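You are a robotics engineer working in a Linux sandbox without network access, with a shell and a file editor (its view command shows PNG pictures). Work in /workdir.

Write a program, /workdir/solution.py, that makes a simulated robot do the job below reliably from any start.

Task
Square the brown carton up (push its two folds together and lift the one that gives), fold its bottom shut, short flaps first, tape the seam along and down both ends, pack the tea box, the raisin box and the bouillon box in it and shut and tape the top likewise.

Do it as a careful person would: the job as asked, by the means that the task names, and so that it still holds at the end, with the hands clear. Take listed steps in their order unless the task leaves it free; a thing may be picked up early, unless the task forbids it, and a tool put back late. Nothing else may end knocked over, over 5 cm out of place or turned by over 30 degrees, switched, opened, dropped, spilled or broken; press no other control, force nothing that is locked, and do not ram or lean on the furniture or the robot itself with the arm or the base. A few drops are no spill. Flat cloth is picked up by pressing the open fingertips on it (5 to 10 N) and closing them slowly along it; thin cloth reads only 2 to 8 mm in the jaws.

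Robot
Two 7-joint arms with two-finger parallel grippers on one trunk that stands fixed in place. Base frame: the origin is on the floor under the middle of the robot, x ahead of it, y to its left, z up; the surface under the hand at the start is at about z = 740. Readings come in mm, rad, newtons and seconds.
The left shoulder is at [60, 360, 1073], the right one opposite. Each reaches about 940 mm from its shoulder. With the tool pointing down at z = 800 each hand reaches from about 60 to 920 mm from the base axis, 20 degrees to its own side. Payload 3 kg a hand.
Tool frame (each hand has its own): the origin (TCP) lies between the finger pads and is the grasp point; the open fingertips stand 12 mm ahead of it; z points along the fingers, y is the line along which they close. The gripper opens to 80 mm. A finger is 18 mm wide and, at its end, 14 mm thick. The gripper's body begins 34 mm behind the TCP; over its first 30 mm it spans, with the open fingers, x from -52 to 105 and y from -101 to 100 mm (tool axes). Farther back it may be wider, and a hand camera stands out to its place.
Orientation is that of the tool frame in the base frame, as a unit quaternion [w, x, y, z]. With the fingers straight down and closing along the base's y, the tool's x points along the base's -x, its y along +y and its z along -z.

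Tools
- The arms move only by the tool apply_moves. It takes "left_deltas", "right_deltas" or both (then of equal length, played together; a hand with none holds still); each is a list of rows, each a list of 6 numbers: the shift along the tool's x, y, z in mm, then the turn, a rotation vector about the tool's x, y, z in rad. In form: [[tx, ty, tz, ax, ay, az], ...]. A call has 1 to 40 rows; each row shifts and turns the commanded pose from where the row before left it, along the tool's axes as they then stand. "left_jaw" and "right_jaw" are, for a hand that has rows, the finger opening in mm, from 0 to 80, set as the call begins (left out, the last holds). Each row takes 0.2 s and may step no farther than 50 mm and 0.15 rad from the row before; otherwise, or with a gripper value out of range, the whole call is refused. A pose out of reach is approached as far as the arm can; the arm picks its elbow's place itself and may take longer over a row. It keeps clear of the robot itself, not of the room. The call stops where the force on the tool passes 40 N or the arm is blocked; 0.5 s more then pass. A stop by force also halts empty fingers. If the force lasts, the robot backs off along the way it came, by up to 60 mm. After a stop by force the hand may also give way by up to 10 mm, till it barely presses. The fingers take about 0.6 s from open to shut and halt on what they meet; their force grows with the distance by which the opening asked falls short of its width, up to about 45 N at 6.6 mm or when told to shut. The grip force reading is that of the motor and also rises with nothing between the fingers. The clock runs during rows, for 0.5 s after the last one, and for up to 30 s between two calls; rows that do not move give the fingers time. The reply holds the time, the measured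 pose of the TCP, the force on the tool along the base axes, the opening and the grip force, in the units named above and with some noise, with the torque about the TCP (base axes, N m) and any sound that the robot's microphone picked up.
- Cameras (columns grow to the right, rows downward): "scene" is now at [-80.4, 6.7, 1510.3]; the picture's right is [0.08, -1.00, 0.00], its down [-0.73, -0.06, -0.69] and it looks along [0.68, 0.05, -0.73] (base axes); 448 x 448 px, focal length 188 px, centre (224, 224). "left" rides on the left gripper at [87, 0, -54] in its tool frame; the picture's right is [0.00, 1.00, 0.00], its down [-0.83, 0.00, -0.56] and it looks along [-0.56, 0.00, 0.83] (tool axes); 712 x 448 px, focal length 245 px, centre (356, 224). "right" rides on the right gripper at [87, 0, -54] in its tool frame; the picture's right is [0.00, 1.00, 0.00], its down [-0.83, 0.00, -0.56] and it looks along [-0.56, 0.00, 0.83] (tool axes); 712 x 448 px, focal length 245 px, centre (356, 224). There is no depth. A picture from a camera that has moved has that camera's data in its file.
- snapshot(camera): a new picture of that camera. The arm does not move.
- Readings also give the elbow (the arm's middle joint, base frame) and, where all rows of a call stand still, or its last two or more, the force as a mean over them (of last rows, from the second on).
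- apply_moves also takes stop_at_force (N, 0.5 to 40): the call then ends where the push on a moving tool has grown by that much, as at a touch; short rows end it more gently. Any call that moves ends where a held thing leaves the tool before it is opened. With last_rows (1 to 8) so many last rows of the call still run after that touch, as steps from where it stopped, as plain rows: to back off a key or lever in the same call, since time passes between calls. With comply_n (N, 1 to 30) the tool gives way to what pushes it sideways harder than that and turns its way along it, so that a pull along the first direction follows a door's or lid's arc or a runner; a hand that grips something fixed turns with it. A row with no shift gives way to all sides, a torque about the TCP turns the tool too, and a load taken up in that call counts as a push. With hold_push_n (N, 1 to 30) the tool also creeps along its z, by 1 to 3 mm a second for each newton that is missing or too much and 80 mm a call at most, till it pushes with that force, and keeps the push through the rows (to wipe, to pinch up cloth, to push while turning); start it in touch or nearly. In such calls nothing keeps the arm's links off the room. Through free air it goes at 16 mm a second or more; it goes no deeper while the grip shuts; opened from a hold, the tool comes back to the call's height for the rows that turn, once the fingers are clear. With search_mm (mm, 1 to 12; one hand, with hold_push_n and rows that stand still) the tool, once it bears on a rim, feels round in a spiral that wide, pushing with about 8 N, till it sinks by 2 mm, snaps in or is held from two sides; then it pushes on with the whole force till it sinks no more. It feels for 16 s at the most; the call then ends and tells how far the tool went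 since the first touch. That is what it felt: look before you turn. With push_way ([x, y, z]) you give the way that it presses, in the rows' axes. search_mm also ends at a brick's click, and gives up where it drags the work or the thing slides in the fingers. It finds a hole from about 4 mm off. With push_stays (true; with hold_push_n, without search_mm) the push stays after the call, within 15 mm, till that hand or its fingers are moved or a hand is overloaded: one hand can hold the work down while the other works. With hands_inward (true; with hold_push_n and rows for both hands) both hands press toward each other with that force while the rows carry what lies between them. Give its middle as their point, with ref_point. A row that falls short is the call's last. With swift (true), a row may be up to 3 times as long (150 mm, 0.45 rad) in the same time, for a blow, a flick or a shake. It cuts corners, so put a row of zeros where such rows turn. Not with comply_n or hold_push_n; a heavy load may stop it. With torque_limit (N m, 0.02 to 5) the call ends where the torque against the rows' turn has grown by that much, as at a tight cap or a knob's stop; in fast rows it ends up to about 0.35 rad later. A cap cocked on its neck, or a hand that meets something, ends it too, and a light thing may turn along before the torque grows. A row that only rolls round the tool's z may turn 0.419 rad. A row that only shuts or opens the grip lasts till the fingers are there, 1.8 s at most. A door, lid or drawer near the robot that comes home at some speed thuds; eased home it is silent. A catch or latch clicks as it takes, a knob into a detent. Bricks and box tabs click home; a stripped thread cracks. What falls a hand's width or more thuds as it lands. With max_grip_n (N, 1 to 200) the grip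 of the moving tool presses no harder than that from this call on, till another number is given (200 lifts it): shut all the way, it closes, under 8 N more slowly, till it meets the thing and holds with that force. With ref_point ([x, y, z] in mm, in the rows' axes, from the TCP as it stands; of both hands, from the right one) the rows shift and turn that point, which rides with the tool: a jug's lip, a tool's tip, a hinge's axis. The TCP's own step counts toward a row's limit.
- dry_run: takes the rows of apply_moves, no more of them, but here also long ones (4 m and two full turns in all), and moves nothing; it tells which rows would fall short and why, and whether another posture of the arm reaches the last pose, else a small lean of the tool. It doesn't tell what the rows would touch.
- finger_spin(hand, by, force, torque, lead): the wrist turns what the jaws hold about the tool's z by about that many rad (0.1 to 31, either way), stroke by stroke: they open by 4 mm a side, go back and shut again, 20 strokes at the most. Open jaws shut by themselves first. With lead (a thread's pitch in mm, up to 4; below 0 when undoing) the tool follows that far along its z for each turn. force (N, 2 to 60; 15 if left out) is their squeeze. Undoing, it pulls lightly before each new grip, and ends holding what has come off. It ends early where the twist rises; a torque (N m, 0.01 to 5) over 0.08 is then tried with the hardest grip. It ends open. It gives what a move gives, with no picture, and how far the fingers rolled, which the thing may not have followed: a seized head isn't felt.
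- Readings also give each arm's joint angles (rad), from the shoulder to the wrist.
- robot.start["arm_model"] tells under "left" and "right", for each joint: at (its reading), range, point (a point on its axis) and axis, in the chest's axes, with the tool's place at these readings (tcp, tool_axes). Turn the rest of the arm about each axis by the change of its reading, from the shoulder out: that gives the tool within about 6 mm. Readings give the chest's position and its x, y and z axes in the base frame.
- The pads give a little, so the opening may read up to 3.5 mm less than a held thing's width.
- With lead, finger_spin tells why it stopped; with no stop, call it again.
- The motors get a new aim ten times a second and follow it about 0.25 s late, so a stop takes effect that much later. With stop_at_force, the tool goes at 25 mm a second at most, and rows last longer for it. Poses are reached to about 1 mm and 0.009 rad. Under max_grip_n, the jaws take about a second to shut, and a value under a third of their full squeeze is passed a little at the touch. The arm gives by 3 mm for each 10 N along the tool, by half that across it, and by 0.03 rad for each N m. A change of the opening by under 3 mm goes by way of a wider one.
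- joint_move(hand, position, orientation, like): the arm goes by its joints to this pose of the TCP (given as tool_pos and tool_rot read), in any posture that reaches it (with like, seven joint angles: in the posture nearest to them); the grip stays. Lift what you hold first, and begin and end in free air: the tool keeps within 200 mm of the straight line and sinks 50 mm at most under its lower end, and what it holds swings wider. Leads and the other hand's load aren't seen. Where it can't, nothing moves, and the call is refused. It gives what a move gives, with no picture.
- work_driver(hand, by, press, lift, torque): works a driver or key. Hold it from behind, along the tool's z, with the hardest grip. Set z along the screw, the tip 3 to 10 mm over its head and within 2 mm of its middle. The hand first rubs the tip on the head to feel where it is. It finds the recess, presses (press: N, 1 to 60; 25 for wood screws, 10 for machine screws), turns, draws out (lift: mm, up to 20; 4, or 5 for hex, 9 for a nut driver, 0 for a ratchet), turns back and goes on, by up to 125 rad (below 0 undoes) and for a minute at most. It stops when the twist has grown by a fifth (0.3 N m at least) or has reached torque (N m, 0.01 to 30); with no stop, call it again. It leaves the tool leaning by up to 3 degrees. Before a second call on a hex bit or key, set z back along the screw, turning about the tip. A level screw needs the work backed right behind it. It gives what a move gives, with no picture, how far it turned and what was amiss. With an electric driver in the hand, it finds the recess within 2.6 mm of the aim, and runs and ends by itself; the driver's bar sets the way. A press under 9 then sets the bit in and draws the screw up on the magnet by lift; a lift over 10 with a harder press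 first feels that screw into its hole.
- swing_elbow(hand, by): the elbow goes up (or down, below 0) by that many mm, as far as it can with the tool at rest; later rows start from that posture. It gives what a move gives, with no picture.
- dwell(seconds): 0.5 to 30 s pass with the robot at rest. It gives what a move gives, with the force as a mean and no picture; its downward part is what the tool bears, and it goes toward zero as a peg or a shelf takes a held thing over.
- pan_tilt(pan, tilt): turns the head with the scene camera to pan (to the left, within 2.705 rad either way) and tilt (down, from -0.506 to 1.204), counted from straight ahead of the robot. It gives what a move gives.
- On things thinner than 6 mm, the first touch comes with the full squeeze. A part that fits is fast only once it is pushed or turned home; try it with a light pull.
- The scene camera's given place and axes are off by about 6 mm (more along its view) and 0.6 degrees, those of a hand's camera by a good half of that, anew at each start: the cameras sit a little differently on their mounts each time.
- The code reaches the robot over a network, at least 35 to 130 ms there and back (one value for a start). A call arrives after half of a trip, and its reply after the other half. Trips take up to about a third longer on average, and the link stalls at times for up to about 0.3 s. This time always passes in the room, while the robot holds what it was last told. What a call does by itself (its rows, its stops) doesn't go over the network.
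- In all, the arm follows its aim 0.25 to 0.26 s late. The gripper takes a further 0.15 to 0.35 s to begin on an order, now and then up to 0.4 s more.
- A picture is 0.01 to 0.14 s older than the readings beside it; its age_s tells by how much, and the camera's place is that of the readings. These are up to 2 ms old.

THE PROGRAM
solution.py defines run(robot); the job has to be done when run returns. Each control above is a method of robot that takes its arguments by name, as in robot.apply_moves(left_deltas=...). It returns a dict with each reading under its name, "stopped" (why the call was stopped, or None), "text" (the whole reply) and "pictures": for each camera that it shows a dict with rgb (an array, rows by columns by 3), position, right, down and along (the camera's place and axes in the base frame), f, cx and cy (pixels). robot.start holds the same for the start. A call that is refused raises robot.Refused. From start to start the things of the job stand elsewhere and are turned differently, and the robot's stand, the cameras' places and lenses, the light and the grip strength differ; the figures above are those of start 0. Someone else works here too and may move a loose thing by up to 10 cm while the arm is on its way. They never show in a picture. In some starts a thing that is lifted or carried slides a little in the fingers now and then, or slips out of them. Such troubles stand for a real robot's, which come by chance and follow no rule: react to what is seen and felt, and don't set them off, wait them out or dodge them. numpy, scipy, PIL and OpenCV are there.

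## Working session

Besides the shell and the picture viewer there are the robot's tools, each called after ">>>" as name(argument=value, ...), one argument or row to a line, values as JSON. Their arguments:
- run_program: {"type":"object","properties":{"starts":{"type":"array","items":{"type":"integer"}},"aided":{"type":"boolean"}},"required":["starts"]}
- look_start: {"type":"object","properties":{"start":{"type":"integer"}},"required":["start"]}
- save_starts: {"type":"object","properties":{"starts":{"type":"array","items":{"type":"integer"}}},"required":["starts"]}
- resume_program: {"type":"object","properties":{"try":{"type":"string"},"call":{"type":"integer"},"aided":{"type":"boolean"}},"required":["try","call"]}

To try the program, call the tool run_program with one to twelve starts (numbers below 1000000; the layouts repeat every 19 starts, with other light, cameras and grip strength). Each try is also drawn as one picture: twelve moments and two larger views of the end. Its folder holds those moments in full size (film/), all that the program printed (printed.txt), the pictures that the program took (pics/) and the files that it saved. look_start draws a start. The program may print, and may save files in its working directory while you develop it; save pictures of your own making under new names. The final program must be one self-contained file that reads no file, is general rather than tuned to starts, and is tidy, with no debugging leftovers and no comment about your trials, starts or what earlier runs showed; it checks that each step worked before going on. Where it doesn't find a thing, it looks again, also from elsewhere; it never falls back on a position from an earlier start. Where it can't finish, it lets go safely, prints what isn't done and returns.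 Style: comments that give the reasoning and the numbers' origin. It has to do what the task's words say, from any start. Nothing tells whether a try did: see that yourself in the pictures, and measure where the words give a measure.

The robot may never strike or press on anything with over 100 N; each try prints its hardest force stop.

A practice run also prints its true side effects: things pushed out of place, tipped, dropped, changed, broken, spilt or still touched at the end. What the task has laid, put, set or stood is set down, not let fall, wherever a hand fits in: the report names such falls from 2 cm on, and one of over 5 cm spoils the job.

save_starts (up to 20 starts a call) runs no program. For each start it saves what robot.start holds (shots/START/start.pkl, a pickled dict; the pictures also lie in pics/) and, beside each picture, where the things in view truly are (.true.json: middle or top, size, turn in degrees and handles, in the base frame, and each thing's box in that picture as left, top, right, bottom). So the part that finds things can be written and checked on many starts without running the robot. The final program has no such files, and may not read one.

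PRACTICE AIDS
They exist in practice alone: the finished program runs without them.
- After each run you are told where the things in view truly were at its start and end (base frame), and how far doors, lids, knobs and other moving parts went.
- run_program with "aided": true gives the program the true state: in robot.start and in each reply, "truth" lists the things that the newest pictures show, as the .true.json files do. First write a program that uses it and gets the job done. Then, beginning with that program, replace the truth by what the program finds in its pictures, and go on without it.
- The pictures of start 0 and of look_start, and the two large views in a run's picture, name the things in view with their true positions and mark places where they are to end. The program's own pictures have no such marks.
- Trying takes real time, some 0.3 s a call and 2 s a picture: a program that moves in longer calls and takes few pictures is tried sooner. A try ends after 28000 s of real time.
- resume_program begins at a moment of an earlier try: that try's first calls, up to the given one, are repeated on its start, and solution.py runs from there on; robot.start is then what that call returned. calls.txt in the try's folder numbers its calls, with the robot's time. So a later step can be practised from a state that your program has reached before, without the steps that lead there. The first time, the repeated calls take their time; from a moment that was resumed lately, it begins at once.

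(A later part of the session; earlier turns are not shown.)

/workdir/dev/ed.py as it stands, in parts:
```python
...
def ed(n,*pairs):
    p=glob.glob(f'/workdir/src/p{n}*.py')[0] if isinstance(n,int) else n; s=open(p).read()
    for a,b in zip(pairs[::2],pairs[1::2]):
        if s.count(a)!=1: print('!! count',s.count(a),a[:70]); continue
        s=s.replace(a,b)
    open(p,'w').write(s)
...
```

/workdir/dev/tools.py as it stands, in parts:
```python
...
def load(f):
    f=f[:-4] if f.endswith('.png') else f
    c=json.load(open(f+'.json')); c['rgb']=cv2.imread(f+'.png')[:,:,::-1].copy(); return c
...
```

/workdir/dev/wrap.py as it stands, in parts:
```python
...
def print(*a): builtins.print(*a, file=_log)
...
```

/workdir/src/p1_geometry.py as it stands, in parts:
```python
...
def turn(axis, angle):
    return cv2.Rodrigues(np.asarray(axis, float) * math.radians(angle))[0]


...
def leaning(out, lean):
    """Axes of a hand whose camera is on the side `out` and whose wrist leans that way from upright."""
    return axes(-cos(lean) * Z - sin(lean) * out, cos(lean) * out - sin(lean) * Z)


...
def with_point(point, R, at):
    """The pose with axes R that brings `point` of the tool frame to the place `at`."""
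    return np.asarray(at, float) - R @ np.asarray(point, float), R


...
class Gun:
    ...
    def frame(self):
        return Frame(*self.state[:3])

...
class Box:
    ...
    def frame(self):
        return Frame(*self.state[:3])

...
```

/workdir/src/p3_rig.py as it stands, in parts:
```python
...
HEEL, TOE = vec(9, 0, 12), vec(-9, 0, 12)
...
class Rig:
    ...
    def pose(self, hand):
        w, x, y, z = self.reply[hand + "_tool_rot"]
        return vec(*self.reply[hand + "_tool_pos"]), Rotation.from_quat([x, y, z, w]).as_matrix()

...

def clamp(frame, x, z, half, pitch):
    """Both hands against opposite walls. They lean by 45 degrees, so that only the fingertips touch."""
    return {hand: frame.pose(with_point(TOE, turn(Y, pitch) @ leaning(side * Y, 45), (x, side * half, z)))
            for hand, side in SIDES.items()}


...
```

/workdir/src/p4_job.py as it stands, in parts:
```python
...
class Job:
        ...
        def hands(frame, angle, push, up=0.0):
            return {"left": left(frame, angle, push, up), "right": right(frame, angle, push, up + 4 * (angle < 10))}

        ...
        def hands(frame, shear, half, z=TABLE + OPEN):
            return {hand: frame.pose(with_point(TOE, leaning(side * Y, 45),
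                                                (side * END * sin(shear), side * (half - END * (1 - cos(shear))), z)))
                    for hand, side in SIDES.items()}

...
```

```bash
cd /workdir && sed -n 401,900p src/p4_job.py
```

```text
            return {hand: frame.pose(at_flap(vec(10, side * (END + out), crease + up), side * Y, fold, radius,
                                             turn(X, -45 * side) @ turn(Z, -28 * side) @ DOWN))
                    for hand, side in SIDES.items()}

        first = min(self.carton.flaps[:2]) - 15
        self.rig.move([hands(first, 110, 35), hands(first, 15, 35)], jaws=both(0))
        self.rig.move([hands(fold) for fold in span(first, 120, 6)], step=10, rest=4)
        self.feel(SIDES, Z, 2, "a short flap")
        self.rig.move([hands(fold) for fold in span(120, 15, 15)] + [hands(10, 60), hands(10, 130, 40)])
        self.carton.flaps[:2] = 60
        self.see_carton()

    def pinch(self, frame, up=0.0):
        """The right hand at the upright long flap on the carton's -b side."""
        return frame.pose((vec(0, -SIDE, self.carton.rim + 50 + up), DOWN))

    def pinch_flap(self):
        lean = 62 * sin(self.carton.flaps[3])
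        frame = self.carton.frame()
        over = shifted(self.pinch(frame), frame.R @ (lean * Y))
        self.rig.go("right", shifted(over, 90 * Z), shifted(over, 50 * Z), jaw=50)
        if self.rig.go("right", over, self.pinch(frame), stop_at_force=12) or not 0.5 < self.rig.grip("right", 0) < 7:
            raise Trouble("the long flap did not come between the fingers")

    def swivel(self, yaw):
        """Turns the carton by the pinched flap, and brings it back to the work spot."""
        start, end = self.carton.frame(), Frame(*self.spot.origin[:2], yaw)
        # The table's drag skews an open sleeve by 3 degrees; going a little too far and back undoes that.
        self.rig.go("right", *(self.pinch(start.toward(end, part), 0.5) for part in [*span(0, 1.04, 0.07), 1.04, 1.02, 1]))
        self.rig.grip("right", 40)
        self.rig.shift("right", 80 * Z)
        self.carton.state[:3] = *end.origin[:2], yaw
        self.see_carton()

    def folding(self, hand, fold, up=0.0, out=0.0):
        """An open hand at the outside of the long flap on its side. The left one works toward the near end."""
        side, left = SIDES[hand], hand == "left"
        radius = np.interp(fold, (0, 40, 85), (60 if left else 69, 55, 50))
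        return self.carton.frame().pose(at_flap(vec(-35 * left, side * (SIDE + out), self.carton.rim + up), side * Y,
                                                fold, radius, leaning(side * Y, 40 if left else 45)))

    def fold_long_flaps(self):
        """Folds the long flaps over the short ones, one after the other."""
        rig, flaps = self.rig, self.carton.flaps

        def holding(up):
            return self.carton.frame().pose(with_point(HEEL, leaning(Y, 8), (0, 30, self.carton.rim + up)))

        # A left finger on each short flap keeps them under the long one, and the carton on the table.
        first = min(flaps[3], 10) - 20
        rig.move([{"left": holding(110), "right": self.folding("right", first, up=60, out=10)},
                  {"right": self.folding("right", first)}], jaws=both(80))
        if max(flaps[2:]) < 25:
            rig.go("left", *(holding(up) for up in [80, *span(55, -12 if self.carton.sealed else -3, 8)]))
        rig.go("right", *(self.folding("right", fold) for fold in span(first, 80, 5)), step=8)
        rig.go("left", holding(110))
        rig.go("right", self.folding("right", 92, up=-8), step=4)
        self.feel(["right"], Z, 6, "the first long flap")
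        first = min(flaps[2], 10) - 20
        rig.go("left", self.folding("left", first, 110, 35), self.folding("left", first, 10, 35))
        rig.go("left", *(self.folding("left", fold) for fold in span(first, 85, 5)), step=12)
        # The left hand takes over both long flaps, so that the right one is free for the tape gun.
        rig.go("left", *(on_seam(self.carton.frame(), -45, 0, self.carton.rim + up) for up in (7, -6)), step=6)
        rig.go("right", self.folding("right", 90, up=40), self.lookout("right"))
        rig.press("left", -Z, HOLD)
        flaps[:] = 90
        self.see_carton(["right"])

    def hold_down(self, x, y):
        above, near, on = (on_seam(self.carton.frame(), x, y, self.carton.rim + up) for up in (70, 12, -6))
        self.rig.go("left", above, near, jaw=80, step=25)
        self.rig.go("left", on, step=4, rest=3)
        self.rig.press("left", -Z, HOLD)

    # ---- taping

    def rolling(self, x, z, pitch, y=0.0):
        """The right hand with the gun upright, its roller at x and z from the seam's middle, the handle tipped back."""
        gun = turn(Y, -pitch) @ axes(-Y, -Z)
        return self.carton.frame().pose((vec(x, y, self.carton.rim + z) + gun @ (GUN_GRIP - GUN_ROLLER), gun @ GUN_HOLD))

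    def roll_over(self, twist, dip):
        """Turns a fallen gun about its handle, on free table beside the carton, and lets it settle on its next side."""
        # The gripper's body, 101 to each side and 34 behind the TCP, has to stay off the table.
        height = TABLE + 14 + 101 * abs(sin(twist)) - 34 * cos(twist)
        place, R = vec(self.table.front + 160, self.spot.origin[1] - 450, height), turn(Y, dip) @ turn(X, twist) @ GUN_HOLD
        if self.lower("right", (place, R)):
            self.release("right", 80)
            aside = place - 160 * R[:, 2] * (0, 1, 1)
            self.rig.go("right", (aside, R), (aside + 100 * Z, R), step=20)
        self.gun.state[:3] = place[0] - self.gun.grip[0], place[1], 0

    def fetch_gun(self, *poses):
        """Takes the gun up and carries it through the poses. After a slip it is found, set right and taken again."""
        for _ in range(9):
            self.hover("right", self.gun, lambda: shifted(self.gun.grasp(), 50 * Z))
            grasp = self.gun.grasp()
            if self.gun.roll:
                if self.take("right", grasp, self.gun.width, 200, lift=80):
                    self.roll_over(*RIGHTING[self.gun.roll])
            else:
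                self.gun_home = self.gun_home or grasp
                if self.take("right", grasp, self.gun.width, 200, lift=180) and self.carry("right", *poses):
                    self.loads["right"] = self.gun_home
                    return
        raise Trouble("the tape gun would not stay in the hand")

    def roll_tape(self):
        """Rolls one strip up the far end, along the seam and down the near end, and tears it off on the blade."""
        frame, rim, rig = self.carton.frame(), self.carton.rim, self.rig
        wall, top = END + BOARD / 2 + ROLLER_RADIUS, BOARD / 2 + ROLLER_RADIUS    # the roller's axle at a touch
        slack = np.zeros(3)

        def roll(*stations, step=6):
            rig.go("right", *(shifted(self.rolling(*station), slack) for station in stations), step=step, rest=5)

        def press(toward, least):
            slack[:] += rig.press("right", frame.R @ toward, least, weight)

        rig.press("left", -Z, HOLD)
        roll((wall + 15, 28, 0), (wall + 15, -TAIL, 0), step=15)
        # The tape sticks from about 4 N on. The handle points along the push as nearly as the arm can reach.
        weight, width = rig.force("right"), rig.width("right")
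        roll((wall - 6, -TAIL, 0))
        press(-X, 5.2)
        roll((wall - 6, -2, 0), (wall - 8, 6, 5), (wall - 17, 8, 8), (wall - 28, top - 6, 8))
        # In a weak grip the gun gives way, and the roller stays caught on the edge till it is eased up.
        while (rig.force("right") - weight) @ frame.R @ X > 3 or rig.width("right") > width + 1:
            slack[2] += 2.5
            if slack[2] > 18:
                raise Trouble("the roller does not get over the edge")
            roll((wall - 28, top - 6, 8))
        press(-Z, 7)
        roll((35, top - 6, 8), step=8)
        press(-Z, 7)
        # The tape holds the far half shut now, so the left hand makes way and comes down behind the roller.
        rig.go("left", on_seam(frame, -45, 120, rim + 73), on_seam(frame, 35, 120, rim + 73))
        slack[:2] = 0
        roll((-85, top - 6, 14), step=10)
        press(-Z, 6)
        self.hold_down(55, 48)
        roll((1 - wall, top - 5, 30), (-9 - wall, 7, 40), (-9 - wall, -11, 85), (5 - wall, -11, 85), step=8)
        press(X, 6)
        roll((6 - wall, -TAIL, 85))
        press(X, 6)
        roll((-25 - wall, -TAIL, 85))
        for away in (70, 90, 110, 130, 150):
            roll((-away - wall, 5 - TAIL, 35), step=12)
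            if rig.heard("snap"):
                break
        else:
            raise Trouble("the tape did not tear off")
        rig.go("left", on_seam(frame, 35, 120, rim + 110), self.lookout("left"))
        self.carry("right", self.rolling(-190, 50, 20, -90), self.rolling(-30, 70, 35, -230))

    def taped(self):
        """Whether tape shows along the seam, down the far end and down the near one. It is a deeper brown than the card."""
        def covered(view, strip):
            middle, *beside = (np.median(view.read(view.tint, view.project(self.carton.frame().points(
                [(x, y + dy, self.carton.rim + z) for x, z in strip for dy in (-8, 8)]))), axis=0) for y in (0, -55, 55))
            return (middle - np.mean(beside, axis=0)) @ heading(300)[:2]

        views = self.see_carton()
        seam = [max(covered(view, [(x + dx, BOARD / 2) for dx in range(-12, 13, 4)]) for view in views) for x in range(-90, 91, 30)]
        self.rig.move([{hand: self.carton.frame().pose((radius * heading(bearing) + (self.carton.rim + 65) * Z, leaning(heading(bearing), lean)))
                        for hand, bearing, radius, lean in (("left", 42, 172, -10), ("right", 205, 150, 0))}])
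        ends = [covered(view, [(end * (END + BOARD / 2), -z) for z in range(16, 33, 4)])
                for view, end in zip(self.look(*SIDES), (1, -1))]
        print("TAPE", np.round(seam, 2).tolist(), np.round(ends, 2).tolist())
        self.rig.move([{hand: self.lookout(hand) for hand in SIDES}])
        return vec(min(seam), *ends) > 0.12

    def put_gun_back(self):
        """Lays the gun where it was taken from, and picks it up once more if it fell short of there."""
        for _ in range(3):
            if "right" not in self.loads:
                self.fetch_gun()
            self.put("right", self.gun_home)
            self.rig.go("right", shifted(self.gun_home, 170 * Z), jaw=80)
            if self.find(self.gun, self.look("right")):
                miss = row(self.gun_home, self.gun.grasp())
                if norm(miss[:3]) < 25 and norm(miss[3:]) < math.radians(12):
                    self.gun_home = None
                    return
        raise Trouble("the tape gun is not back in its place")

    def turn_round(self):
        """Turns the shut carton by half a turn between both hands, in the three strokes that the arms can reach."""
        def hands(frame, room, up=0.0):
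            return clamp(frame, 0, self.carton.middle + 10 + up, half + room, -35)

        for quarter, half, yaw in ((0, SIDE, 48), (90, END, 132), (0, SIDE, 0)):
            start, end = self.carton.frame(quarter), Frame(*self.spot.origin[:2], yaw - quarter)
            self.rig.move([hands(start, 30, 130), hands(start, 28)], jaws=both(50))
            self.rig.move([hands(start, room) for room in (18, 11, 6, 1, -3.5)], rest=3)
            self.feel(SIDES, start.R @ Y, 3, "the carton")
            self.rig.move([hands(start.toward(end, part), -3.5, 1) for part in span(0, 1, 0.06)], step=12)
            self.rig.move([hands(end, room) for room in (3, 10, 28)] + [hands(end, 30, 130)])
            self.carton.state[:3] = *end.origin[:2], wrap(yaw, 180)
            self.see_carton()

    def tape(self):
        for _ in range(3):
            if self.rig.force("left")[2] < HOLD / 2:
                if min(self.carton.flaps[2:]) < 80:
                    self.fold_long_flaps()
                else:
                    self.hold_down(-45, 0)
            self.fetch_gun(self.rolling(95, 90, 40, -150), self.rolling(95, 80, 30))
            self.roll_tape()
            self.put_gun_back()
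            seam, far_end, near_end = self.taped()
            if seam and near_end:
                if far_end:
                    return
                # At the far end the gun is a long lever, too long for a weak grip. At the near end it is not.
                self.turn_round()
        raise Trouble("the tape does not cover the seam and both ends")

    def turn_seam_ahead(self):
        self.pinch_flap()
        self.swivel(0)

    # ---- packing

    def tip_over(self):
        """Tips the carton toward the robot by a quarter turn, which is all that the wrists have room for."""
        rig, frame, spot = self.rig, self.carton.frame(), self.spot
        squeeze, on_end = SIDE - 3.5, LENGTH / 2 + BOARD
        # Where the hands hold, and how high that is before and after. The second hold is
        # 12 nearer the opening, so that the grippers end clear of the table.
        x, before, below, attitude = {"standing": (0, OPEN, on_end, "on end"),
                                      "on end": (12, on_end, SEALED + 12, "standing")}[self.carton.attitude]
        with self.leading_to(Carton(attitude, True, *spot.origin[:2], 0)):
            rig.move([clamp(frame, x, 1020, 170, 10), clamp(frame, x, TABLE + before, 120, 50)], jaws=both(50))
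            rig.move([clamp(frame, x, TABLE + before, half, 50) for half in (105, 95, 88, 83, 78, squeeze)], rest=3)
            self.feel(SIDES, Y, 3, "the carton")
            rig.move([clamp(frame.toward(spot, tip / 90), x * (1 - tip / 90), TABLE + 6 + before * cos(tip) + below * sin(tip),
                            squeeze, 50 - tip) for tip in span(0, 90, 6)], step=8)
            rig.move([clamp(spot, 0, TABLE + below, half, -40) for half in (squeeze, 83)], step=3)
            rig.move([clamp(spot, 0, TABLE + below, 97, -40), clamp(spot, 0, 920, 115, -20), clamp(spot, 0, 1000, 140, 0)])

    def bend_out(self, frame, hands, half, crease, farthest, leans):
        """Bends flaps outward so far that they stay out, since the hand is wider than the opening."""
        def at(fold, up=0.0):
            lean = np.interp(fold, (-120, 0), leans)
            return {hand: frame.pose(at_flap(vec(0, SIDES[hand] * half, self.carton.middle + crease + up),
                                             SIDES[hand] * Y, fold, 56, leaning(SIDES[hand] * Y, lean), inside=True))
                    for hand in hands}

        self.rig.move([at(4, 70)], jaws=dict.fromkeys(hands, 70))
        self.rig.move([at(fold) for fold in span(4, farthest, 6)], step=10, rest=4)
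        self.feel(hands, Z, 1.5, "a flap")
        self.rig.move([at(fold) for fold in span(farthest, -30, 15)] + [at(-30, 80)])

    def spread_long_flap(self):
        """Bends one long flap out and turns it toward the robot. The other stays upright, to hold the carton by."""
        self.pinch_flap()
        if self.carton.flaps[2] > -40:
            self.bend_out(self.carton.frame(), ["left"], SIDE, LONG_CREASE, -130, (15, 36))
            self.rig.go("left", shifted(self.lookout("left"), 100 * Y))
            self.carton.flaps[2] = -66
        self.swivel(90)

    def spread_short_flaps(self):
        self.bend_out(self.carton.frame(90), SIDES, END, SHORT_CREASE, -120, (25, 25))
        self.carton.flaps[:2] = -60
        self.see_carton()

    def stow(self, box, side):
        """Sets the box in the hand down in the carton: at its right end (side -1), its left end (1) or between (0)."""
        # At the ends the hand rolls by 22 degrees, so that its body clears the end wall.
        roll = 22 * side
        height = TABLE + 2 * BOARD + (box.size[2] + 2) * cos(roll) + box.size[1] / 2 * abs(sin(roll))
        pose = self.carton.frame(90).pose((vec(-4, 48 * side, height), turn(X, roll) @ leaning(-X, -12)))
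        over = shifted(pose, (OVER_FLAPS - height) * Z)
        if self.carry("left", over, shifted(pose, 110 * Z)) and self.carry("left", shifted(pose, -4 * Z), stop_at_force=5):
            if self.rig.pose("left")[0][2] > self.carton.rim - 12:
                raise Trouble(f"the {box.name} does not go down into the carton")
            self.release("left", box.size[1] + 6)
        self.rig.shift("left", (OVER_FLAPS - self.rig.aim["left"][0][2]) * Z)

    def holds(self, box):
        """Whether the box's colour shows on the carton's floor, over at least a third of its smaller face."""
        frame = self.carton.frame(90)
        self.rig.go("left", frame.pose((vec(65, 0, OVER_FLAPS + 30), DOWN)), jaw=80)
        view, = self.look("left")
        floor = frame.points([(x, y, TABLE + 40) for x in range(-74, 75, 2) for y in range(-104, 105, 2)])
        area = 4 * view.read(view.mask(*box.colours).astype(np.float32), view.project(floor)).sum()
        print("AREA", box.name, area, box.size[0] * box.size[1], [round(4 * view.read(view.mask(c).astype(np.float32), view.project(floor)).sum()) for c in BOXES])
        return area > box.size[0] * box.size.min() / 3

    def pack(self, name, side):
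        box = next(box for box in self.boxes if name in box.colours)
        self.step_aside(*SIDES)
        for _ in range(6):
            hold = self.approach(box, **PACKING_GRIP)
            if hold is None:
                self.park(box)
            elif self.take("left", box.frame().pose(hold), box.size[1], 25, lift=OVER_FLAPS - hold[0][2]):
                self.stow(box, side)
                if self.holds(box):
                    self.see_carton(["left"])
                    self.boxes.remove(box)
                    return
                self.step_aside("left")
        raise Trouble(f"the {box.name} is not in the carton")

    # ---- when a step fails

    def let_go(self):
        """Backs both hands out of the work, and sets what they carry down where it came from."""
        for hand in reversed(SIDES):
            if hand in self.loads and self.carry(hand, shifted(self.rig.aim[hand], 120 * Z)):
                self.put(hand, self.loads[hand])
        for hand in SIDES:
            if 1.5 < self.rig.width(hand) < 12:
                self.rig.grip(hand, 30)
        backed = {hand: shifted(pose, -50 * pose[1][:, 2]) for hand, pose in self.rig.aim.items()}
        self.rig.move([backed, {hand: shifted(pose, max(0, 1050 - pose[0][2]) * Z) for hand, pose in backed.items()}], step=15)

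    def attempt(self, name, step):
        """Does a step, and after a mishap takes a fresh look and does it again, twice at most."""
        for _ in range(2):
            try:
                return step()
            except Trouble as trouble:
                print(f"Trying again to {name}: {trouble}")
            self.let_go()
            if self.spot:
                self.see_carton()
        return step()

    def steps(self):
        def shutting(end):
            return [(f"fold the {end}'s short flaps", self.fold_short_flaps),
                    (f"turn the {end}'s seam ahead", self.turn_seam_ahead),
                    (f"fold the {end}'s long flaps", self.fold_long_flaps),
                    (f"tape the {end}", self.tape)]

        return [("find the things", self.survey),
                ("make room", self.clear_room),
                ("open the carton", self.open_up),
                ("stand it up", self.stand_up),
                ("square it", self.square),
                *shutting("bottom"),
                ("tip the carton on end", self.tip_over),
                ("tip it onto its bottom", self.tip_over),
                ("spread a long flap", self.spread_long_flap),
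                ("spread the short flaps", self.spread_short_flaps),
                *((f"pack the {name} box", functools.partial(self.pack, name, side)) for name, side in zip(BOXES, (-1, 1, 0))),
                *shutting("top")]


def run(robot):
    job = Job(robot)
    steps = job.steps()
    for number, (name, step) in enumerate(steps):
        try:
            job.attempt(name, step)
        except Trouble as trouble:
            print(f"Could not {name}: {trouble}")
            print("Not done:", "; ".join(name for name, _ in steps[number:]))
            try:
                job.let_go()
            except Trouble as hindrance:
                print("Could not clear the hands:", hindrance)
            return
    print("The carton is packed and taped.")
```

```bash
cd /workdir && cat dev/build.py; cat dev/x_turn.py; cat dev/kin.py | head -120; ls; ls tries 2>/dev/null | tail -20; cat dev/sum.sh dev/lg.sh dev/tp.sh
```

```text
#!/usr/bin/env python3
# build.py final | build.py LAST [trydir stage] [+extra.py]
import sys,glob,pickle,base64
src=''.join(open(f).read()+('\n' if i<3 else '') for i,f in enumerate(sorted(glob.glob('/workdir/src/p*.py'))))
a=[x for x in sys.argv[1:] if x[0]!='+']; ex=[x[1:] for x in sys.argv[1:] if x[0]=='+']
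if a[0]!='final':
    res=[]
    for t,k in zip(a[1::2],a[2::2]):
        f=glob.glob(f'/workdir/runs/{t}*/**/state.pkl',recursive=True)[0]; st=pickle.load(open(f,'rb'))['states'][int(k)]
        res.append(base64.b64encode(st)); print(f.split('/')[3],'resume at call',pickle.loads(st)[1])
    src+=open('/workdir/dev/wrap.py').read()+f'LAST={a[0]}\nRESUME={res!r}\n'+''.join(open(e).read() for e in ex)
open('/workdir/solution.py','w').write(src); compile(src,'s','exec')
def EXTRA(job):
    job.turn_round(); job.tape()
import pickle,math,numpy as np
from lib0 import *
M=pickle.load(open('/workdir/shots/0/start.pkl','rb'))['arm_model']
CH=vec(0,0,1073)
def rod(a,t):
    K=np.array([[0,-a[2],a[1]],[a[2],0,-a[0]],[-a[1],a[0],0]]); return np.eye(3)+math.sin(t)*K+(1-math.cos(t))*K@K
class Kin:
    def __init__(s,h):
        m=M[h]; s.h=h; s.at=np.array(m['at']); s.rng=np.array(m['range']); s.pt=np.array(m['point'])+CH; s.ax=np.array([unit(a) for a in m['axis']])
        s.tcp=np.array(m['tcp'])+CH; s.R0=np.array(m['tool_axes']).T
    def fk(s,q):
        R=np.eye(3); t=np.zeros(3); P=[];A=[]
        for i in range(7):
            P.append(R@s.pt[i]+t); A.append(R@s.ax[i])
            Ri=rod(s.ax[i],q[i]-s.at[i]); t=t+R@(s.pt[i]-Ri@s.pt[i]); R=R@Ri
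        return R@s.tcp+t,R@s.R0,np.array(P),np.array(A)
    def margin(s,q): return np.minimum(q-s.rng[:,0],s.rng[:,1]-q)
    def ik(s,p,R,q,n=60,null=0.0):
        q=np.array(q,float)
        for it in range(n):
            t,Rc,P,A=s.fk(q)
            e=np.r_[(p-t)/300,Rot.from_matrix(R@Rc.T).as_rotvec()]
            if np.linalg.norm(e)<1e-3 and (it>3 or not null): break
            J=np.vstack([np.cross(A,t-P).T/300,A.T])
            Jp=J.T@np.linalg.inv(J@J.T+1e-3*np.eye(6))
            d=Jp@e
            lo=np.maximum(0,0.5-(q-s.rng[:,0])); hi=np.maximum(0,0.5-(s.rng[:,1]-q))
            if it<n-10: d+=(np.eye(7)-Jp@J)@(lo-hi)*(null or 0.1)
            q=np.clip(q+d*min(1,0.3/np.abs(d).max()),s.rng[:,0],s.rng[:,1])
        return q,np.linalg.norm(e)
    def all(s,p,R,n=25,seed=0):
        rg=np.random.default_rng(seed); out=[]
        for i in range(n):
            q0=rg.uniform([-1,-.3,-1.5,1,-2.5,0,-3],[1,1.3,1.5,2.5,2.5,2,1.5])
            q,e=s.ik(np.asarray(p,float),R,q0)
            if e<5e-3: out.append((s.margin(q).min(),q,s.fk(q)[2][3]))
        return sorted(out,key=lambda o:-min(o[0],0.5)-o[2][2]/1000)
    def track(s,poses,q,null=0.3):
        """follow a path; returns list of (q,err)"""
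        out=[]; p0,R0=s.fk(q)[:2]
        for p1,R1 in poses:
            p1=np.asarray(p1,float); rv=Rot.from_matrix(R0.T@R1).as_rotvec(); n=max(1,int(np.linalg.norm(p1-p0)/30),int(np.linalg.norm(rv)/0.12)); worst=0; mm=9
            for k in range(1,n+1):
                q,e=s.ik(p0+(p1-p0)*k/n,R0@Rot.from_rotvec(rv*k/n).as_matrix(),q,n=20,null=null); worst=max(worst,e); mm=min(mm,s.margin(q).min())
            out.append((q,worst,mm)); p0,R0=p1,R1
        return out
K={h:Kin(h) for h in HANDS}
def show(h,p,R,k=3):
    a=K[h].all(p,R)
    if not a: print('  unreachable')
    for m,q,el in a[:k]: print('  m%.2f'%m,q.round(2).tolist(),'elbow',el.round())
def trk(h,poses,q):
    for q,e,m in K[h].track(poses,q): print('  e%.3f m%.2f'%(e,m),q.round(2).tolist(),'elbow',K[h].fk(q)[2][3].round())
    return q
dev
pics
runs
shots
solution.py
src
start0
#!/bin/bash
/workdir/dev/show.sh 0 $1 | sed 's/(the readings are from after the stop); the commanded pose is now the measured one//; s/; the commanded pose is now the measured one//; s/the force on the tool passed its limit//; s/approached as far as the arm can//' | cut -c1-230
#!/bin/bash
# lg.sh try from to
sed -n "/^ #$2 /,/^ #$3 /p" /workdir/runs/$1/log.txt | grep -v ' pic[0-9]* \(left\|right\)$' | sed 's/(the readings are from after the stop); the commanded pose is now the measured one//; s/the force on the tool passed its limit//' | cut -c1-${4:-210}
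#!/bin/bash
# tp.sh try: compact view of the taping
grep "roll_tape\|press.* R(\|^TAPE\|turn_round\|Trying\|== .*\(tape\|END\|FAIL\)" /workdir/runs/$1/log.txt | sed -n '/^[TR=]/{s/^/\n/;s/$/\n/;p;d}; s/.* turn_round.*/T/p; s/.*R(\([0-9]*\),[-0-9]*,\([0-9]*\))\(F([^)]*)\)\?w\([0-9]*\)\(.*\(snap\)\)\?.*/\1,\2\3w\4\6/p' | sed 's/F(\([-0-9]*\),[-0-9]*,/(\1,/; s/w22//' | tr '\n' ' ' | sed 's/  /\n/g'; echo
```

```bash
cd /workdir && cat dev/wrap.py; grep -n "turn_round" runs/060_start57/log.txt | cut -c1-330; echo; grep -n "turn_round" runs/061_start60/log.txt | cut -c1-330; python3 -c "
import pickle
M=pickle.load(open('/workdir/shots/0/start.pkl','rb'))['arm_model']
print(M['right']['range'], M['left']['range'])"
```

```text
# ================= DEV HARNESS =================
import builtins, pickle, base64, sys, time, traceback, json
np.set_printoptions(precision=1, suppress=True, linewidth=200)
_log = open("log.txt", "w", buffering=1)
def print(*a): builtins.print(*a, file=_log)
def iv(v): return "(" + ",".join(str(int(round(x))) for x in v) + ")"
class Proxy:
    def __init__(s, robot, n):
        s.r, s.n, s.start, s.Refused, s.T, s.last, s.t, s.pics = robot, n, robot.start, robot.Refused, {}, {}, 0, 0
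    def truth(s, r):
        t = r.get("truth"); o = ""
        for e in (t["things"] if isinstance(t, dict) else t) if t else []:
            k = e["name"]; s.T[k] = dict(e, n=s.n)
            if "now" in e: v = "".join(w[0] for w in k.split()[2:]).upper().replace("BF", "b").replace("TF", "t") + f"={round(e['now'])} "; key = round(e["now"] / 3)
            elif k not in ("brown carton inside",):
                c = e.get('centre', e.get('top'))
                v = f"{k.split()[-1 if 'box' not in k else 0]}{iv(c)}y{e.get('yaw', 0):.0f}{'t%s' % e['tilt'] if e.get('tilt') else ''} "; key = v
            else: continue
            if s.last.get(k) != key and not k.endswith(("back wall", "right wall")): o += v
            s.last[k] = key
        return o
    def __getattr__(s, name):
        f = getattr(s.r, name)
        def call(**a):
            r = f(**a); s.n += 1; JOINTS[s.n] = {k: v for k, v in r.items() if k.endswith(("angles", "elbow", "_pos", "_rot"))}; s.t = r.get("time", s.t); tr = s.truth(r)
            fr = [x for x in traceback.extract_stack()[:-1] if x.name not in ("call", "move", "go", "shift", "grip", "<listcomp>", "look", "carry", "roll")][-1]
            o = f" #{s.n} {s.t:.0f}s {fr.name}"
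            if name == "snapshot":
                s.pics += 1; o += f" pic{s.pics} {a['camera']}"
            for h in SIDES:
                F = r.get(h + "_wrist_force")
                if F is not None and (h + "_deltas" in a or norm(F) > 4.5):
                    o += f" {h[0].upper()}{iv(r[h + '_tool_pos'])}" + (f"F{iv(F)}" if norm(F) > 1.8 else "") + f"w{r[h + '_width']:.0f}"
            if name == "joint_move": o += f" {a['hand']} {r[a['hand'] + '_joint angles']}"
            if r.get("heard"): o += f" heard={r['heard']}"
            if r.get("stopped"): o += " TOUCH" if "as much as was asked" in r["stopped"] else " STOP " + r["stopped"][:200]
            ex = [l for l in r.get("text", "").split("\n") if l and l != "taken" and not any(l.startswith(k) for k in ("stops so far", "time:", "left_", "right_", "chest", "head pan", "left joints allow", "right joints allow", "heard", "stopped")) and "as much as was asked" not in l]
            print(o + (" | " + tr if tr else "") + (" >> " + " / ".join(ex)[:300] if ex else ""))
            return r
        return call
def draw(v, things):
    im = np.clip(v.rgb, 0, 255).astype(np.uint8)[:, :, ::-1].copy()
    for t in things:
        for p in outline(v, t.parts(t.state))[4]: cv2.circle(im, (int(round(p[0] * 4)), int(round(p[1] * 4))), 4, (255, 0, 255), -1, cv2.LINE_AA, 2)
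    return im
def versus(t):
    T = PX.T
    try:
        if t.name == "carton":
            if t.state[3] > 170:
                e = T["brown carton"]; c, yaw = vec(*e["centre"]) + 75 * heading(e["yaw"]), e["yaw"]
            else:
                e = T["brown carton left wall"]; L, R = vec(*e["centre"]), vec(*T["brown carton right wall"]["centre"]); c = (L + R) / 2; yaw = T["brown carton"]["yaw"]
                if T["brown carton right wall"]["n"] < PX.n - 2: return ""
        else:
            e = T["red tape gun" if "gun" in t.name else t.name]; c, yaw = vec(*e["centre"]), e["yaw"]
        return " err(%.1f %.1f %.1f)" % (*(t.state[:2] - c[:2]), wrap(t.state[2] - yaw, 180))
    except KeyError: return ""
_fit, _find, _q = fit, Job.find, []
def fit(*a, **k):
    q = _fit(*a, **k); _q.append(round(q, 2)); return q
def find(self, thing, views, *a, **k):
    del _q[:]; before = pickle.dumps({k: v for k, v in thing.__dict__.items()}); ok = _find(self, thing, views, *a, **k)
    print(f"  FIND#{PX.n} {thing.name} {'ok' if ok else 'NO'} q{_q} {iv(thing.state)}{getattr(thing, 'roll', '') or ''}{versus(thing)}")
    cv2.imwrite(f"f{PX.n:03d}_{thing.name.split()[0]}.jpg", np.hstack([draw(v, [thing]) for v in views[-2:]]), [1, 80])
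    FINDS.append(dict(n=PX.n, pic=PX.pics, count=len(views), cls=type(thing).__name__, before=before, after=thing.state.copy(), truth=dict(PX.T), mounts={h: m.copy() for h, m in self.rig.mounts.items()}, casts=self.rig.casts, table=self.table.__dict__))
    return ok
Job.find = find
_after = after
ERR = []
_move = Rig.move
def move(self, legs, *a, **k):
    r = _move(self, legs, *a, **k)
    if not r and legs:
        for h, p in legs[-1].items():
            if norm(self.force(h)) < 1.5: e = row(p, self.pose(h)); ERR.append((norm(e[:3]), math.degrees(norm(e[3:]))))
    return r
Rig.move = move
FINDS = []; JOINTS = {}
def freeze(o):
    if type(o).__name__ in ("Job", "Rig", "Frame", "Gun", "Box", "Carton", "Table"):
        return ("@", type(o).__name__, {k: freeze(v) for k, v in o.__dict__.items() if k not in ("robot", "reply")})
    if isinstance(o, list): return [freeze(v) for v in o]
    return o
def thaw(o):
    if isinstance(o, tuple) and len(o) == 3 and isinstance(o[0], str) and o[0] == "@":
        x = object.__new__(globals()[o[1]]); x.__dict__.update({k: thaw(v) for k, v in o[2].items()}); return x
    if isinstance(o, list): return [thaw(v) for v in o]
    return o
def run(robot):
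    global PX
    first, states = 0, {}
    if RESUME:
        first, n, st = min((pickle.loads(base64.b64decode(r)) for r in RESUME), key=lambda e: sum(norm((thaw(e[2]).rig.aim[h][0] - robot.start[h + "_tool_pos"])[:2]) for h in SIDES)); PX = Proxy(robot, n); job = Job(PX); old = thaw(st)
        job.rig.__dict__.update(old.__dict__.pop("rig").__dict__); job.__dict__.update(old.__dict__)
    else:
        PX = Proxy(robot, 0); job = Job(PX)
    PX.truth(robot.start); STEPS = job.steps()
    try:
        for k in range(first, len(STEPS) + 1):
            states[k] = pickle.dumps((k, PX.n, freeze(job)))
            if k > LAST or k == len(STEPS): break
            print(f"== {k} {STEPS[k][0]} (call {PX.n}, {PX.t:.0f}s)")
            job.attempt(*STEPS[k])
            if k == 0: print("  CAL", job.table.__dict__, *[m for m in job.rig.mounts.values()], *[t.name[:4] + versus(t) for t in [job.carton, job.gun] + job.boxes])
        EXTRA(job)
        print(f"== END ok {PX.t:.0f}s"); builtins.print("ok")
    except Exception as e:
        print(f"== FAIL in {k}: {e!r}"[:300]); builtins.print("FAIL", k, repr(e)[:150])
        if not isinstance(e, Trouble): print(traceback.format_exc()[-900:])
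        for c in ("scene", "left", "right"): PX.snapshot(camera=c)
    print("ERR", np.percentile(ERR, (50, 90, 100), axis=0).T.round(2).tolist() if ERR else "")
    pickle.dump(dict(states=states, finds=FINDS, joints=JOINTS), open("state.pkl", "wb"))
def EXTRA(job): pass
1: #183 389s turn_round L(646,120,879)w49 R(627,-118,879)w50
2: #184 391s turn_round L(644,94,877)F(0,8,0)w50 R(630,-92,877)F(-1,-8,1)w50 | carton(648,77,867)y176t90 
3: #185 398s turn_round L(576,31,878)F(-8,6,0)w50 R(713,-95,879)F(8,-6,-1)w50 | carton(592,24,867)y-132t89 leaflet(1079,-270,873)y-90 
4: #186 400s turn_round L(555,52,1006)w50 R(736,-113,1006)w50 | carton(591,24,866)y-132t90 
10: #191 414s turn_round L(745,81,877)w50 R(544,-140,877)w50
11: #192 416s turn_round L(728,65,878)F(5,10,-1)w51 R(565,-121,878)F(-6,-8,1)w51 | carton(590,24,867)y-131t90 
12: #193 421s turn_round L(608,90,879)F(-2,12,2)w50 R(668,-151,878)F(4,-13,1)w50 | carton(564,-48,867)y-75t90 Ft=2  >> right hand out of reach, approached as far as the arm can: row 13 (row 13: joint 5, 6 at its end (1 is at the shoulder); short by 10.0 mm and 0.087 rad)

1: #298 641s turn_round L(639,100,804)w50 R(643,-139,805)w50 | gun(736,-499,769)y16 leaflet(1092,-135,873)y-90 
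2: #299 643s turn_round L(638,73,803)F(-2,8,1)w50 R(643,-114,806)F(-2,-8,5)w50
3: #300 650s turn_round L(577,31,805)F(-8,8,0)w50 R(714,-95,807)F(8,-7,-1)w50 | carton(588,18,792)y47t89 tea(646,-30,766)y138t4 raisin(605,-72,763)y-42t1 bouillon(691,18,764)y138t1 
4: #301 651s turn_round L(556,54,932)w50 R(734,-110,932)w50 | carton(586,19,792)y48t90 tea(645,-29,765)y138t4 raisin(605,-72,762)y-41 bouillon(690,20,763)y139 
10: #306 665s turn_round L(745,84,802)w50 R(545,-142,807)w50
11: #307 667s turn_round L(730,64,807)F(8,6,0)w51 R(563,-120,806)F(-9,-6,2)w50 | carton(588,20,793)y48t90 tea(647,-28,766)y138t4 raisin(607,-70,762)y-41 bouillon(691,22,764)y139t1 
12: #308 673s turn_round L(563,60,805)F(-7,7,-3)w50 R(726,-125,805)F(6,-7,0)w50 | carton(590,-81,793)y129t90 tea(646,-30,766)y-140t4 raisin(682,-76,763)y40 bouillon(604,22,765)y-140t1 
13: #309 675s turn_round L(544,83,937)w50 R(748,-140,938)w50 | carton(590,-81,792)y130t90 tea(646,-30,765)y-140t4 raisin(683,-76,762)y40 bouillon(604,22,763)y-140 
20: #315 692s turn_round L(734,49,802)w50 R(556,-104,806)w50
21: #316 694s turn_round L(719,35,805)F(8,6,-1)w50 R(577,-87,804)F(-8,-5,0)w50 | carton(593,-80,792)y130t90 tea(648,-28,765)y-139t4 raisin(685,-74,762)y41 bouillon(605,23,763)y-139 
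22: #317 698s turn_round L(645,64,803)F(-1,8,-3)w50 R(645,-123,804)F(2,-8,0)w50 | carton(650,-106,793)y179t90 tea(648,-30,765)y-90t4 raisin(706,-33,762)y90 bouillon(581,-29,763)y-90 
23: #318 700s turn_round L(648,91,930)w50 R(642,-151,934)w50 | carton(650,-107,792)y179t90 tea(647,-31,765)y-90t4 bouillon(581,-30,763)y-90 
[[-2.86234, 2.86234], [-1.72788, 1.72788], [-2.86234, 2.86234], [0.10472, 3.03687], [-2.86234, 2.86234], [-0.57596, 3.12414], [-3.64774, 2.07694]] [[-2.86234, 2.86234], [-1.72788, 1.72788], [-2.86234, 2.86234], [0.10472, 3.03687], [-2.86234, 2.86234], [-0.57596, 3.12414], [-3.64774, 2.07694]]
```

```bash
cd /workdir && python3 -c "
import pickle,glob
for t,ns in (('060_start57',(183,184,185,186,190,191,192,193)),('061_start60',(298,299,300,301,306,307,308,309,315,316,317))):
    J=pickle.load(open(glob.glob(f'runs/{t}/**/state.pkl',recursive=True)[0],'rb'))['joints']
    for n in ns:
        j=J[n]
        if 'right_joint angles' in j: print(t,n,[round(x,2) for x in j['right_joint angles']],j['right_elbow'],' L',[round(x,2) for x in j['left_joint angles']])
"; cat dev/lib0.py | head -30; cat dev/off.py | head -40
```

```text
060_start57 183 [0.2, 0.41, 0.15, 2.15, 2.02, 0.52, -3.31] [254.5, -305.0, 1328.5]  L [-0.01, 0.48, 0.34, 2.08, 1.71, 0.54, -3.21]
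060_start57 184 [0.24, 0.44, 0.17, 2.1, 2.05, 0.47, -3.31] [261.5, -296.1, 1324.9]  L [0.03, 0.5, 0.36, 2.05, 1.76, 0.49, -3.21]
060_start57 185 [0.14, 0.84, 0.05, 1.43, 0.96, 1.26, -2.99] [347.8, -314.7, 1223.9]  L [1.83, 1.09, -1.11, 2.04, 2.65, 0.18, -2.28]
060_start57 186 [0.09, 0.72, 0.06, 1.31, 0.91, 1.44, -2.82] [327.1, -327.7, 1254.2]  L [2.03, 0.76, -1.32, 2.21, 2.24, 0.07, -2.12]
060_start57 191 [2.12, -0.93, -1.85, 2.5, -2.65, 0.78, 1.15] [268.7, -547.2, 1242.1]  L [-0.03, 0.93, 0.32, 1.34, 0.81, 1.1, -2.85]
060_start57 192 [2.2, -0.95, -1.88, 2.43, -2.61, 0.8, 1.13] [284.6, -534.4, 1236.3]  L [-0.02, 0.88, 0.34, 1.43, 0.82, 1.05, -2.86]
060_start57 193 [2.59, -1.16, -2.26, 1.42, -2.88, -0.58, 0.72] [357.7, -464.3, 1152.8]  L [1.73, 1.13, -1.28, 2.29, 2.51, 1.0, -2.6]
061_start60 298 [0.08, 0.62, 0.21, 2.04, 1.9, 0.59, -3.4] [306.5, -322.4, 1284.6]  L [-0.16, 0.72, 0.56, 1.98, 2.01, 0.36, -3.58]
061_start60 299 [0.11, 0.63, 0.22, 2.01, 1.95, 0.56, -3.41] [306.7, -315.5, 1280.0]  L [0.01, 0.7, 0.43, 1.94, 2.08, 0.39, -3.54]
061_start60 300 [0.13, 0.98, 0.08, 1.36, 0.96, 1.2, -3.04] [363.8, -313.7, 1181.4]  L [1.83, 1.33, -1.07, 1.99, 2.77, 0.25, -2.18]
061_start60 301 [0.09, 0.81, 0.07, 1.34, 0.91, 1.34, -2.9] [345.3, -328.2, 1230.9]  L [2.01, 1.08, -1.28, 2.23, 2.41, 0.26, -2.03]
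061_start60 306 [-1.14, -1.48, 2.0, 2.4, 2.86, 0.7, -2.17] [-3.7, -39.5, 1068.5]  L [-0.13, 1.12, 0.5, 1.28, 0.61, 1.0, -2.83]
061_start60 307 [-1.18, -1.49, 1.99, 2.31, 2.81, 0.66, -2.14] [9.1, -39.1, 1062.4]  L [-0.13, 1.07, 0.52, 1.38, 0.63, 0.92, -2.84]
061_start60 308 [-2.27, -1.48, 1.89, 1.41, 2.14, 1.9, -3.04] [322.0, -166.2, 1072.3]  L [1.86, 1.27, -1.09, 2.15, 2.85, 0.44, -2.37]
061_start60 309 [-2.31, -1.33, 1.78, 1.36, 2.05, 2.01, -2.92] [326.1, -183.4, 1130.6]  L [2.07, 1.07, -1.36, 2.37, 2.5, 0.44, -2.21]
061_start60 315 [-1.2, -1.42, 2.02, 2.23, 2.79, 0.42, -2.08] [12.2, -36.6, 1083.3]  L [-0.07, 1.18, 0.5, 1.16, 0.53, 1.11, -2.82]
061_start60 316 [-1.26, -1.43, 2.03, 2.13, 2.74, 0.39, -2.05] [29.1, -32.8, 1083.7]  L [-0.07, 1.13, 0.52, 1.26, 0.55, 1.04, -2.83]
061_start60 317 [-1.69, -1.37, 1.93, 2.15, 2.54, 1.45, -2.77] [170.7, -55.2, 1105.7]  L [-0.18, 0.82, 0.67, 1.88, 1.98, 0.23, -3.6]
import math
import numpy as np
import cv2
from scipy.spatial.transform import Rotation as Rot

X, Y, Z = np.eye(3)
HANDS = ("left", "right")
np.set_printoptions(precision=1, suppress=True, linewidth=200)


def vec(*a):
    return np.array(a, float)


def unit(v):
    v = np.asarray(v, float)
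    return v / np.linalg.norm(v)


def turn(axis, deg):
    return Rot.from_rotvec(unit(axis) * math.radians(deg)).as_matrix()


def axes(z, x):
    """Tool axes with the fingers along z and the camera's side (tool x) toward x."""
    z = unit(z)
    x = unit(np.asarray(x, float) - z * np.dot(x, z))
    return np.column_stack([x, np.cross(z, x), z])


import sys,glob,pickle,time; sys.path.insert(0,'/workdir/dev')
from tools import load
for f in sorted(glob.glob('/workdir/src/p*.py')): exec(open(f).read())
np.set_printoptions(precision=2,suppress=True,linewidth=200)
def finds(d):
    d=glob.glob(f'/workdir/runs/{d}*')[0] if d[0]!='/' else d
    pics=[p for p in sorted(glob.glob(d+'/pics/*.png')) if '/000_' not in p]
    F=pickle.load(open(d+'/state.pkl','rb'))['finds']
    import re
    total=max([int(x) for x in re.findall(r' pic(\d+) ',open(d+'/log.txt').read())]); pics=pics[-total:]
    for f in F: f['files']=pics[f['pic']-f['count']:f['pic']]; f['dir']=d; f['pics']=pics
    return F
def mkview(f,p,mounts=None):
    h='left' if 'left' in p else 'right'; t=object.__new__(Table); t.__dict__.update(f['table'])
    v=View(load(p),f['casts'][h],(mounts or f['mounts'])[h]); v.leave_out_floor(t); return v
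def views(f,mounts=None): return [mkview(f,p,mounts) for p in f['files']]
def thing(f):
    t=object.__new__(globals()[f['cls']]); t.__dict__.update(pickle.loads(f['before'])); return t
def draw(v,things):
    im=np.clip(v.rgb,0,255).astype(np.uint8)[:,:,::-1].copy()
    for t in things:
        for p in outline(v,t.parts(t.state))[4]: cv2.circle(im,(int(round(p[0]*4)),int(round(p[1]*4))),3,(255,0,255),-1,cv2.LINE_AA,2)
    return im
```

```bash
cd /workdir && cat dev/ed.py && python3 - <<'E'
import sys; sys.path.insert(0,'dev')
from ed import *
ed(3,'''def clamp(frame, x, z, half, pitch):
    """Both hands against opposite walls. They lean by 45 degrees, so that only the fingertips touch."""
    return {hand: frame.pose(with_point(TOE, turn(Y, pitch) @ leaning(side * Y, 45), (x, side * half, z)))''',
'''def clamp(frame, x, z, half, pitch, lean=45):
    """Both hands against opposite walls. They lean outward, so that only the fingertips touch."""
    return {hand: frame.pose(with_point(TOE, turn(Y, pitch) @ leaning(side * Y, lean), (x, side * half, z)))''')
ed(4,'''            return clamp(frame, 0, self.carton.middle + 10 + up, half + room, -35)''','''            return clamp(frame, 0, self.carton.rim - 27 + up, half + room, 0, lean=15)''',
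'[hands(start, 30, 130), hands(start, 28)]','[hands(start, 30, 90), hands(start, 28)]','[hands(end, 30, 130)]','[hands(end, 30, 90)]')
E
grep -n "^==" runs/061_start60/log.txt | head; python3 dev/build.py 8 058_start57 9 +dev/x_turn.py; sed -n 1,5p runs/061_start60/log.txt | cut -c1-150
```

```text
import glob
def ed(n,*pairs):
    p=glob.glob(f'/workdir/src/p{n}*.py')[0] if isinstance(n,int) else n; s=open(p).read()
    for a,b in zip(pairs[::2],pairs[1::2]):
        if s.count(a)!=1: print('!! count',s.count(a),a[:70]); continue
        s=s.replace(a,b)
    open(p,'w').write(s)
def method(n,name,text):
    """replace a whole def (method or function) by text"""
    import re
    p=glob.glob(f'/workdir/src/p{n}*.py')[0]; L=open(p).read().split('\n')
    i=[k for k,l in enumerate(L) if re.match(rf'( {{4}})?def {name}\(',l)]
    if len(i)!=1: print('!! def',name,len(i)); return
    i=i[0]; ind=len(L[i])-len(L[i].lstrip()); j=i+1
    while j<len(L) and (not L[j].strip() or len(L[j])-len(L[j].lstrip())>ind): j+=1
    while not L[j-1].strip(): j-=1
    L[i:j]=text.strip('\n').split('\n') if text.strip() else []; open(p,'w').write('\n'.join(L))
77:== END ok 809s
058_start57 resume at call 182
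 #298 641s turn_round L(639,100,804)w50 R(643,-139,805)w50 | gun(736,-499,769)y16 leaflet(1092,-135,873)y-90 
 #299 643s turn_round L(638,73,803)F(-2,8,1)w50 R(643,-114,806)F(-2,-8,5)w50
 #300 650s turn_round L(577,31,805)F(-8,8,0)w50 R(714,-95,807)F(8,-7,-1)w50 | carton(588,18,792)y47t89 tea(646,-30,766)y138t4 raisin(605,-72,763)y-42t
 #301 651s turn_round L(556,54,932)w50 R(734,-110,932)w50 | carton(586,19,792)y48t90 tea(645,-29,765)y138t4 raisin(605,-72,762)y-41 bouillon(690,20,76
 #302 654s see_carton L(579,107,1033)w0 R(579,-171,1035)w0
```

>>> resume_program(
  try="058_start57",
  call=182,
  aided=true,
)

```text
start 57: the program ran to its end; ended at 557 s after 75 calls; force stops 0; side effects: none; picture: runs/062_start57/film.png
truly, at the start (base frame, mm): brown carton middle [747.0, -211.0, 742.0], turned -86.0 degrees; tea box middle [683.0, 53.0, 760.0], turned -179.0 degrees; brown carton inside top [703.0, -215.0, 818.0], turned -86.0 degrees; raisin box middle [811.0, -19.0, 755.0], turned 80.0 degrees; bouillon box middle [698.0, 194.0, 756.0], turned -52.0 degrees; brown carton back bottom flap middle [670.0, -368.0, 751.0], turned to 0.0 degrees (shut 90.0, open 0.0); brown carton front bottom flap middle [658.0, -218.0, 742.0], turned to 0.0 degrees (shut 90.0, open 0.0); brown carton left bottom flap middle [660.0, -188.0, 748.0], turned to 0.0 degrees (shut 90.0, open 0.0); brown carton back wall middle [759.0, -361.0, 751.0], turned to 178.0 degrees (shut 90.0, open 0.0); brown carton left wall middle [745.0, -181.0, 748.0], turned to 2.0 degrees (shut 90.0, open 0.0); brown carton left top flap middle [829.0, -175.0, 748.0], turned to 0.0 degrees (shut 90.0, open 0.0); brown carton back top flap middle [847.0, -354.0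, 751.0], turned to 0.0 degrees (shut 90.0, open 0.0); brown carton front top flap middle [836.0, -205.0, 742.0], turned to 0.0 degrees (shut 90.0, open 0.0)
truly, at the end (base frame, mm): brown carton middle [642.0, -99.0, 866.0], turned 2.0 degrees; tea box middle [572.0, 323.0, 760.0], turned 90.0 degrees; brown carton inside top [639.0, -22.0, 911.0], turned 2.0 degrees; raisin box middle [702.0, 335.0, 755.0], turned 90.0 degrees; bouillon box middle [637.0, 252.0, 756.0], turned -90.0 degrees; brown carton back bottom flap middle [644.0, 17.0, 917.0], turned to 90.3 degrees (shut 90.0, open 0.0); brown carton front bottom flap middle [641.0, -61.0, 917.0], turned to 90.2 degrees (shut 90.0, open 0.0); brown carton left bottom flap middle [574.0, -26.0, 913.0], turned to 90.0 degrees (shut 90.0, open 0.0); brown carton back wall middle [643.0, 55.0, 866.0], turned to 92.5 degrees (shut 90.0, open 0.0); brown carton right bottom flap middle [711.0, -18.0, 913.0], turned to 90.0 degrees (shut 90.0, open 0.0); brown carton left wall middle [536.0, -25.0, 866.0], turned to 87.5 degrees (shut 90.0, open 0.0); brown carton right wall middle [749.0, -18.0, 866.0], turned to 87.5 degrees (shut 90.0, open 0.0); brown carton back top flap middle [643.0, 54.0, 778.0], turned to 1.3 degrees (shut 90.0, open 0.0); brown carton front top flap middle [642.0, -99.0, 778.0], turned to -0.2 degrees (shut 90.0, open 0.0); brown carton left top flap middle [536.0, -25.0, 782.0], turned to 0.0 degrees (shut 90.0, open 0.0); brown carton right top flap middle [749.0, -18.0, 782.0], turned to -0.0 degrees (shut 90.0, open 0.0)
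truly, parts that move: brown carton back bottom flap turns from 90 (shut) to 0 (open) degrees: 0 at the start, 0 to 90.3 on the way, 90.3 at the end; brown carton front bottom flap turns from 90 (shut) to 0 (open) degrees: 0 at the start, 0 to 90.3 on the way, 90.2 at the end; brown carton left bottom flap turns from 90 (shut) to 0 (open) degrees: 0 at the start, 0 to 90 on the way, 90 at the end; brown carton back wall turns from 90 (shut) to 0 (open) degrees: 178 at the start, 92.5 to 178 on the way, 92.5 at the end; brown carton left wall turns from 90 (shut) to 0 (open) degrees: 2 at the start, 2 to 87.5 on the way, 87.5 at the end; brown carton left top flap turns from 90 (shut) to 0 (open) degrees: 0 at the start, 0 to 0 on the way, 0 at the end; brown carton back top flap turns from 90 (shut) to 0 (open) degrees: 0 at the start, -0.2 to 3.5 on the way, 1.3 at the end; brown carton front top flap turns from 90 (shut) to 0 (open) degrees: 0 at the start, -0.2 to 1.8 on the way, -0.2 at the end
ok
```

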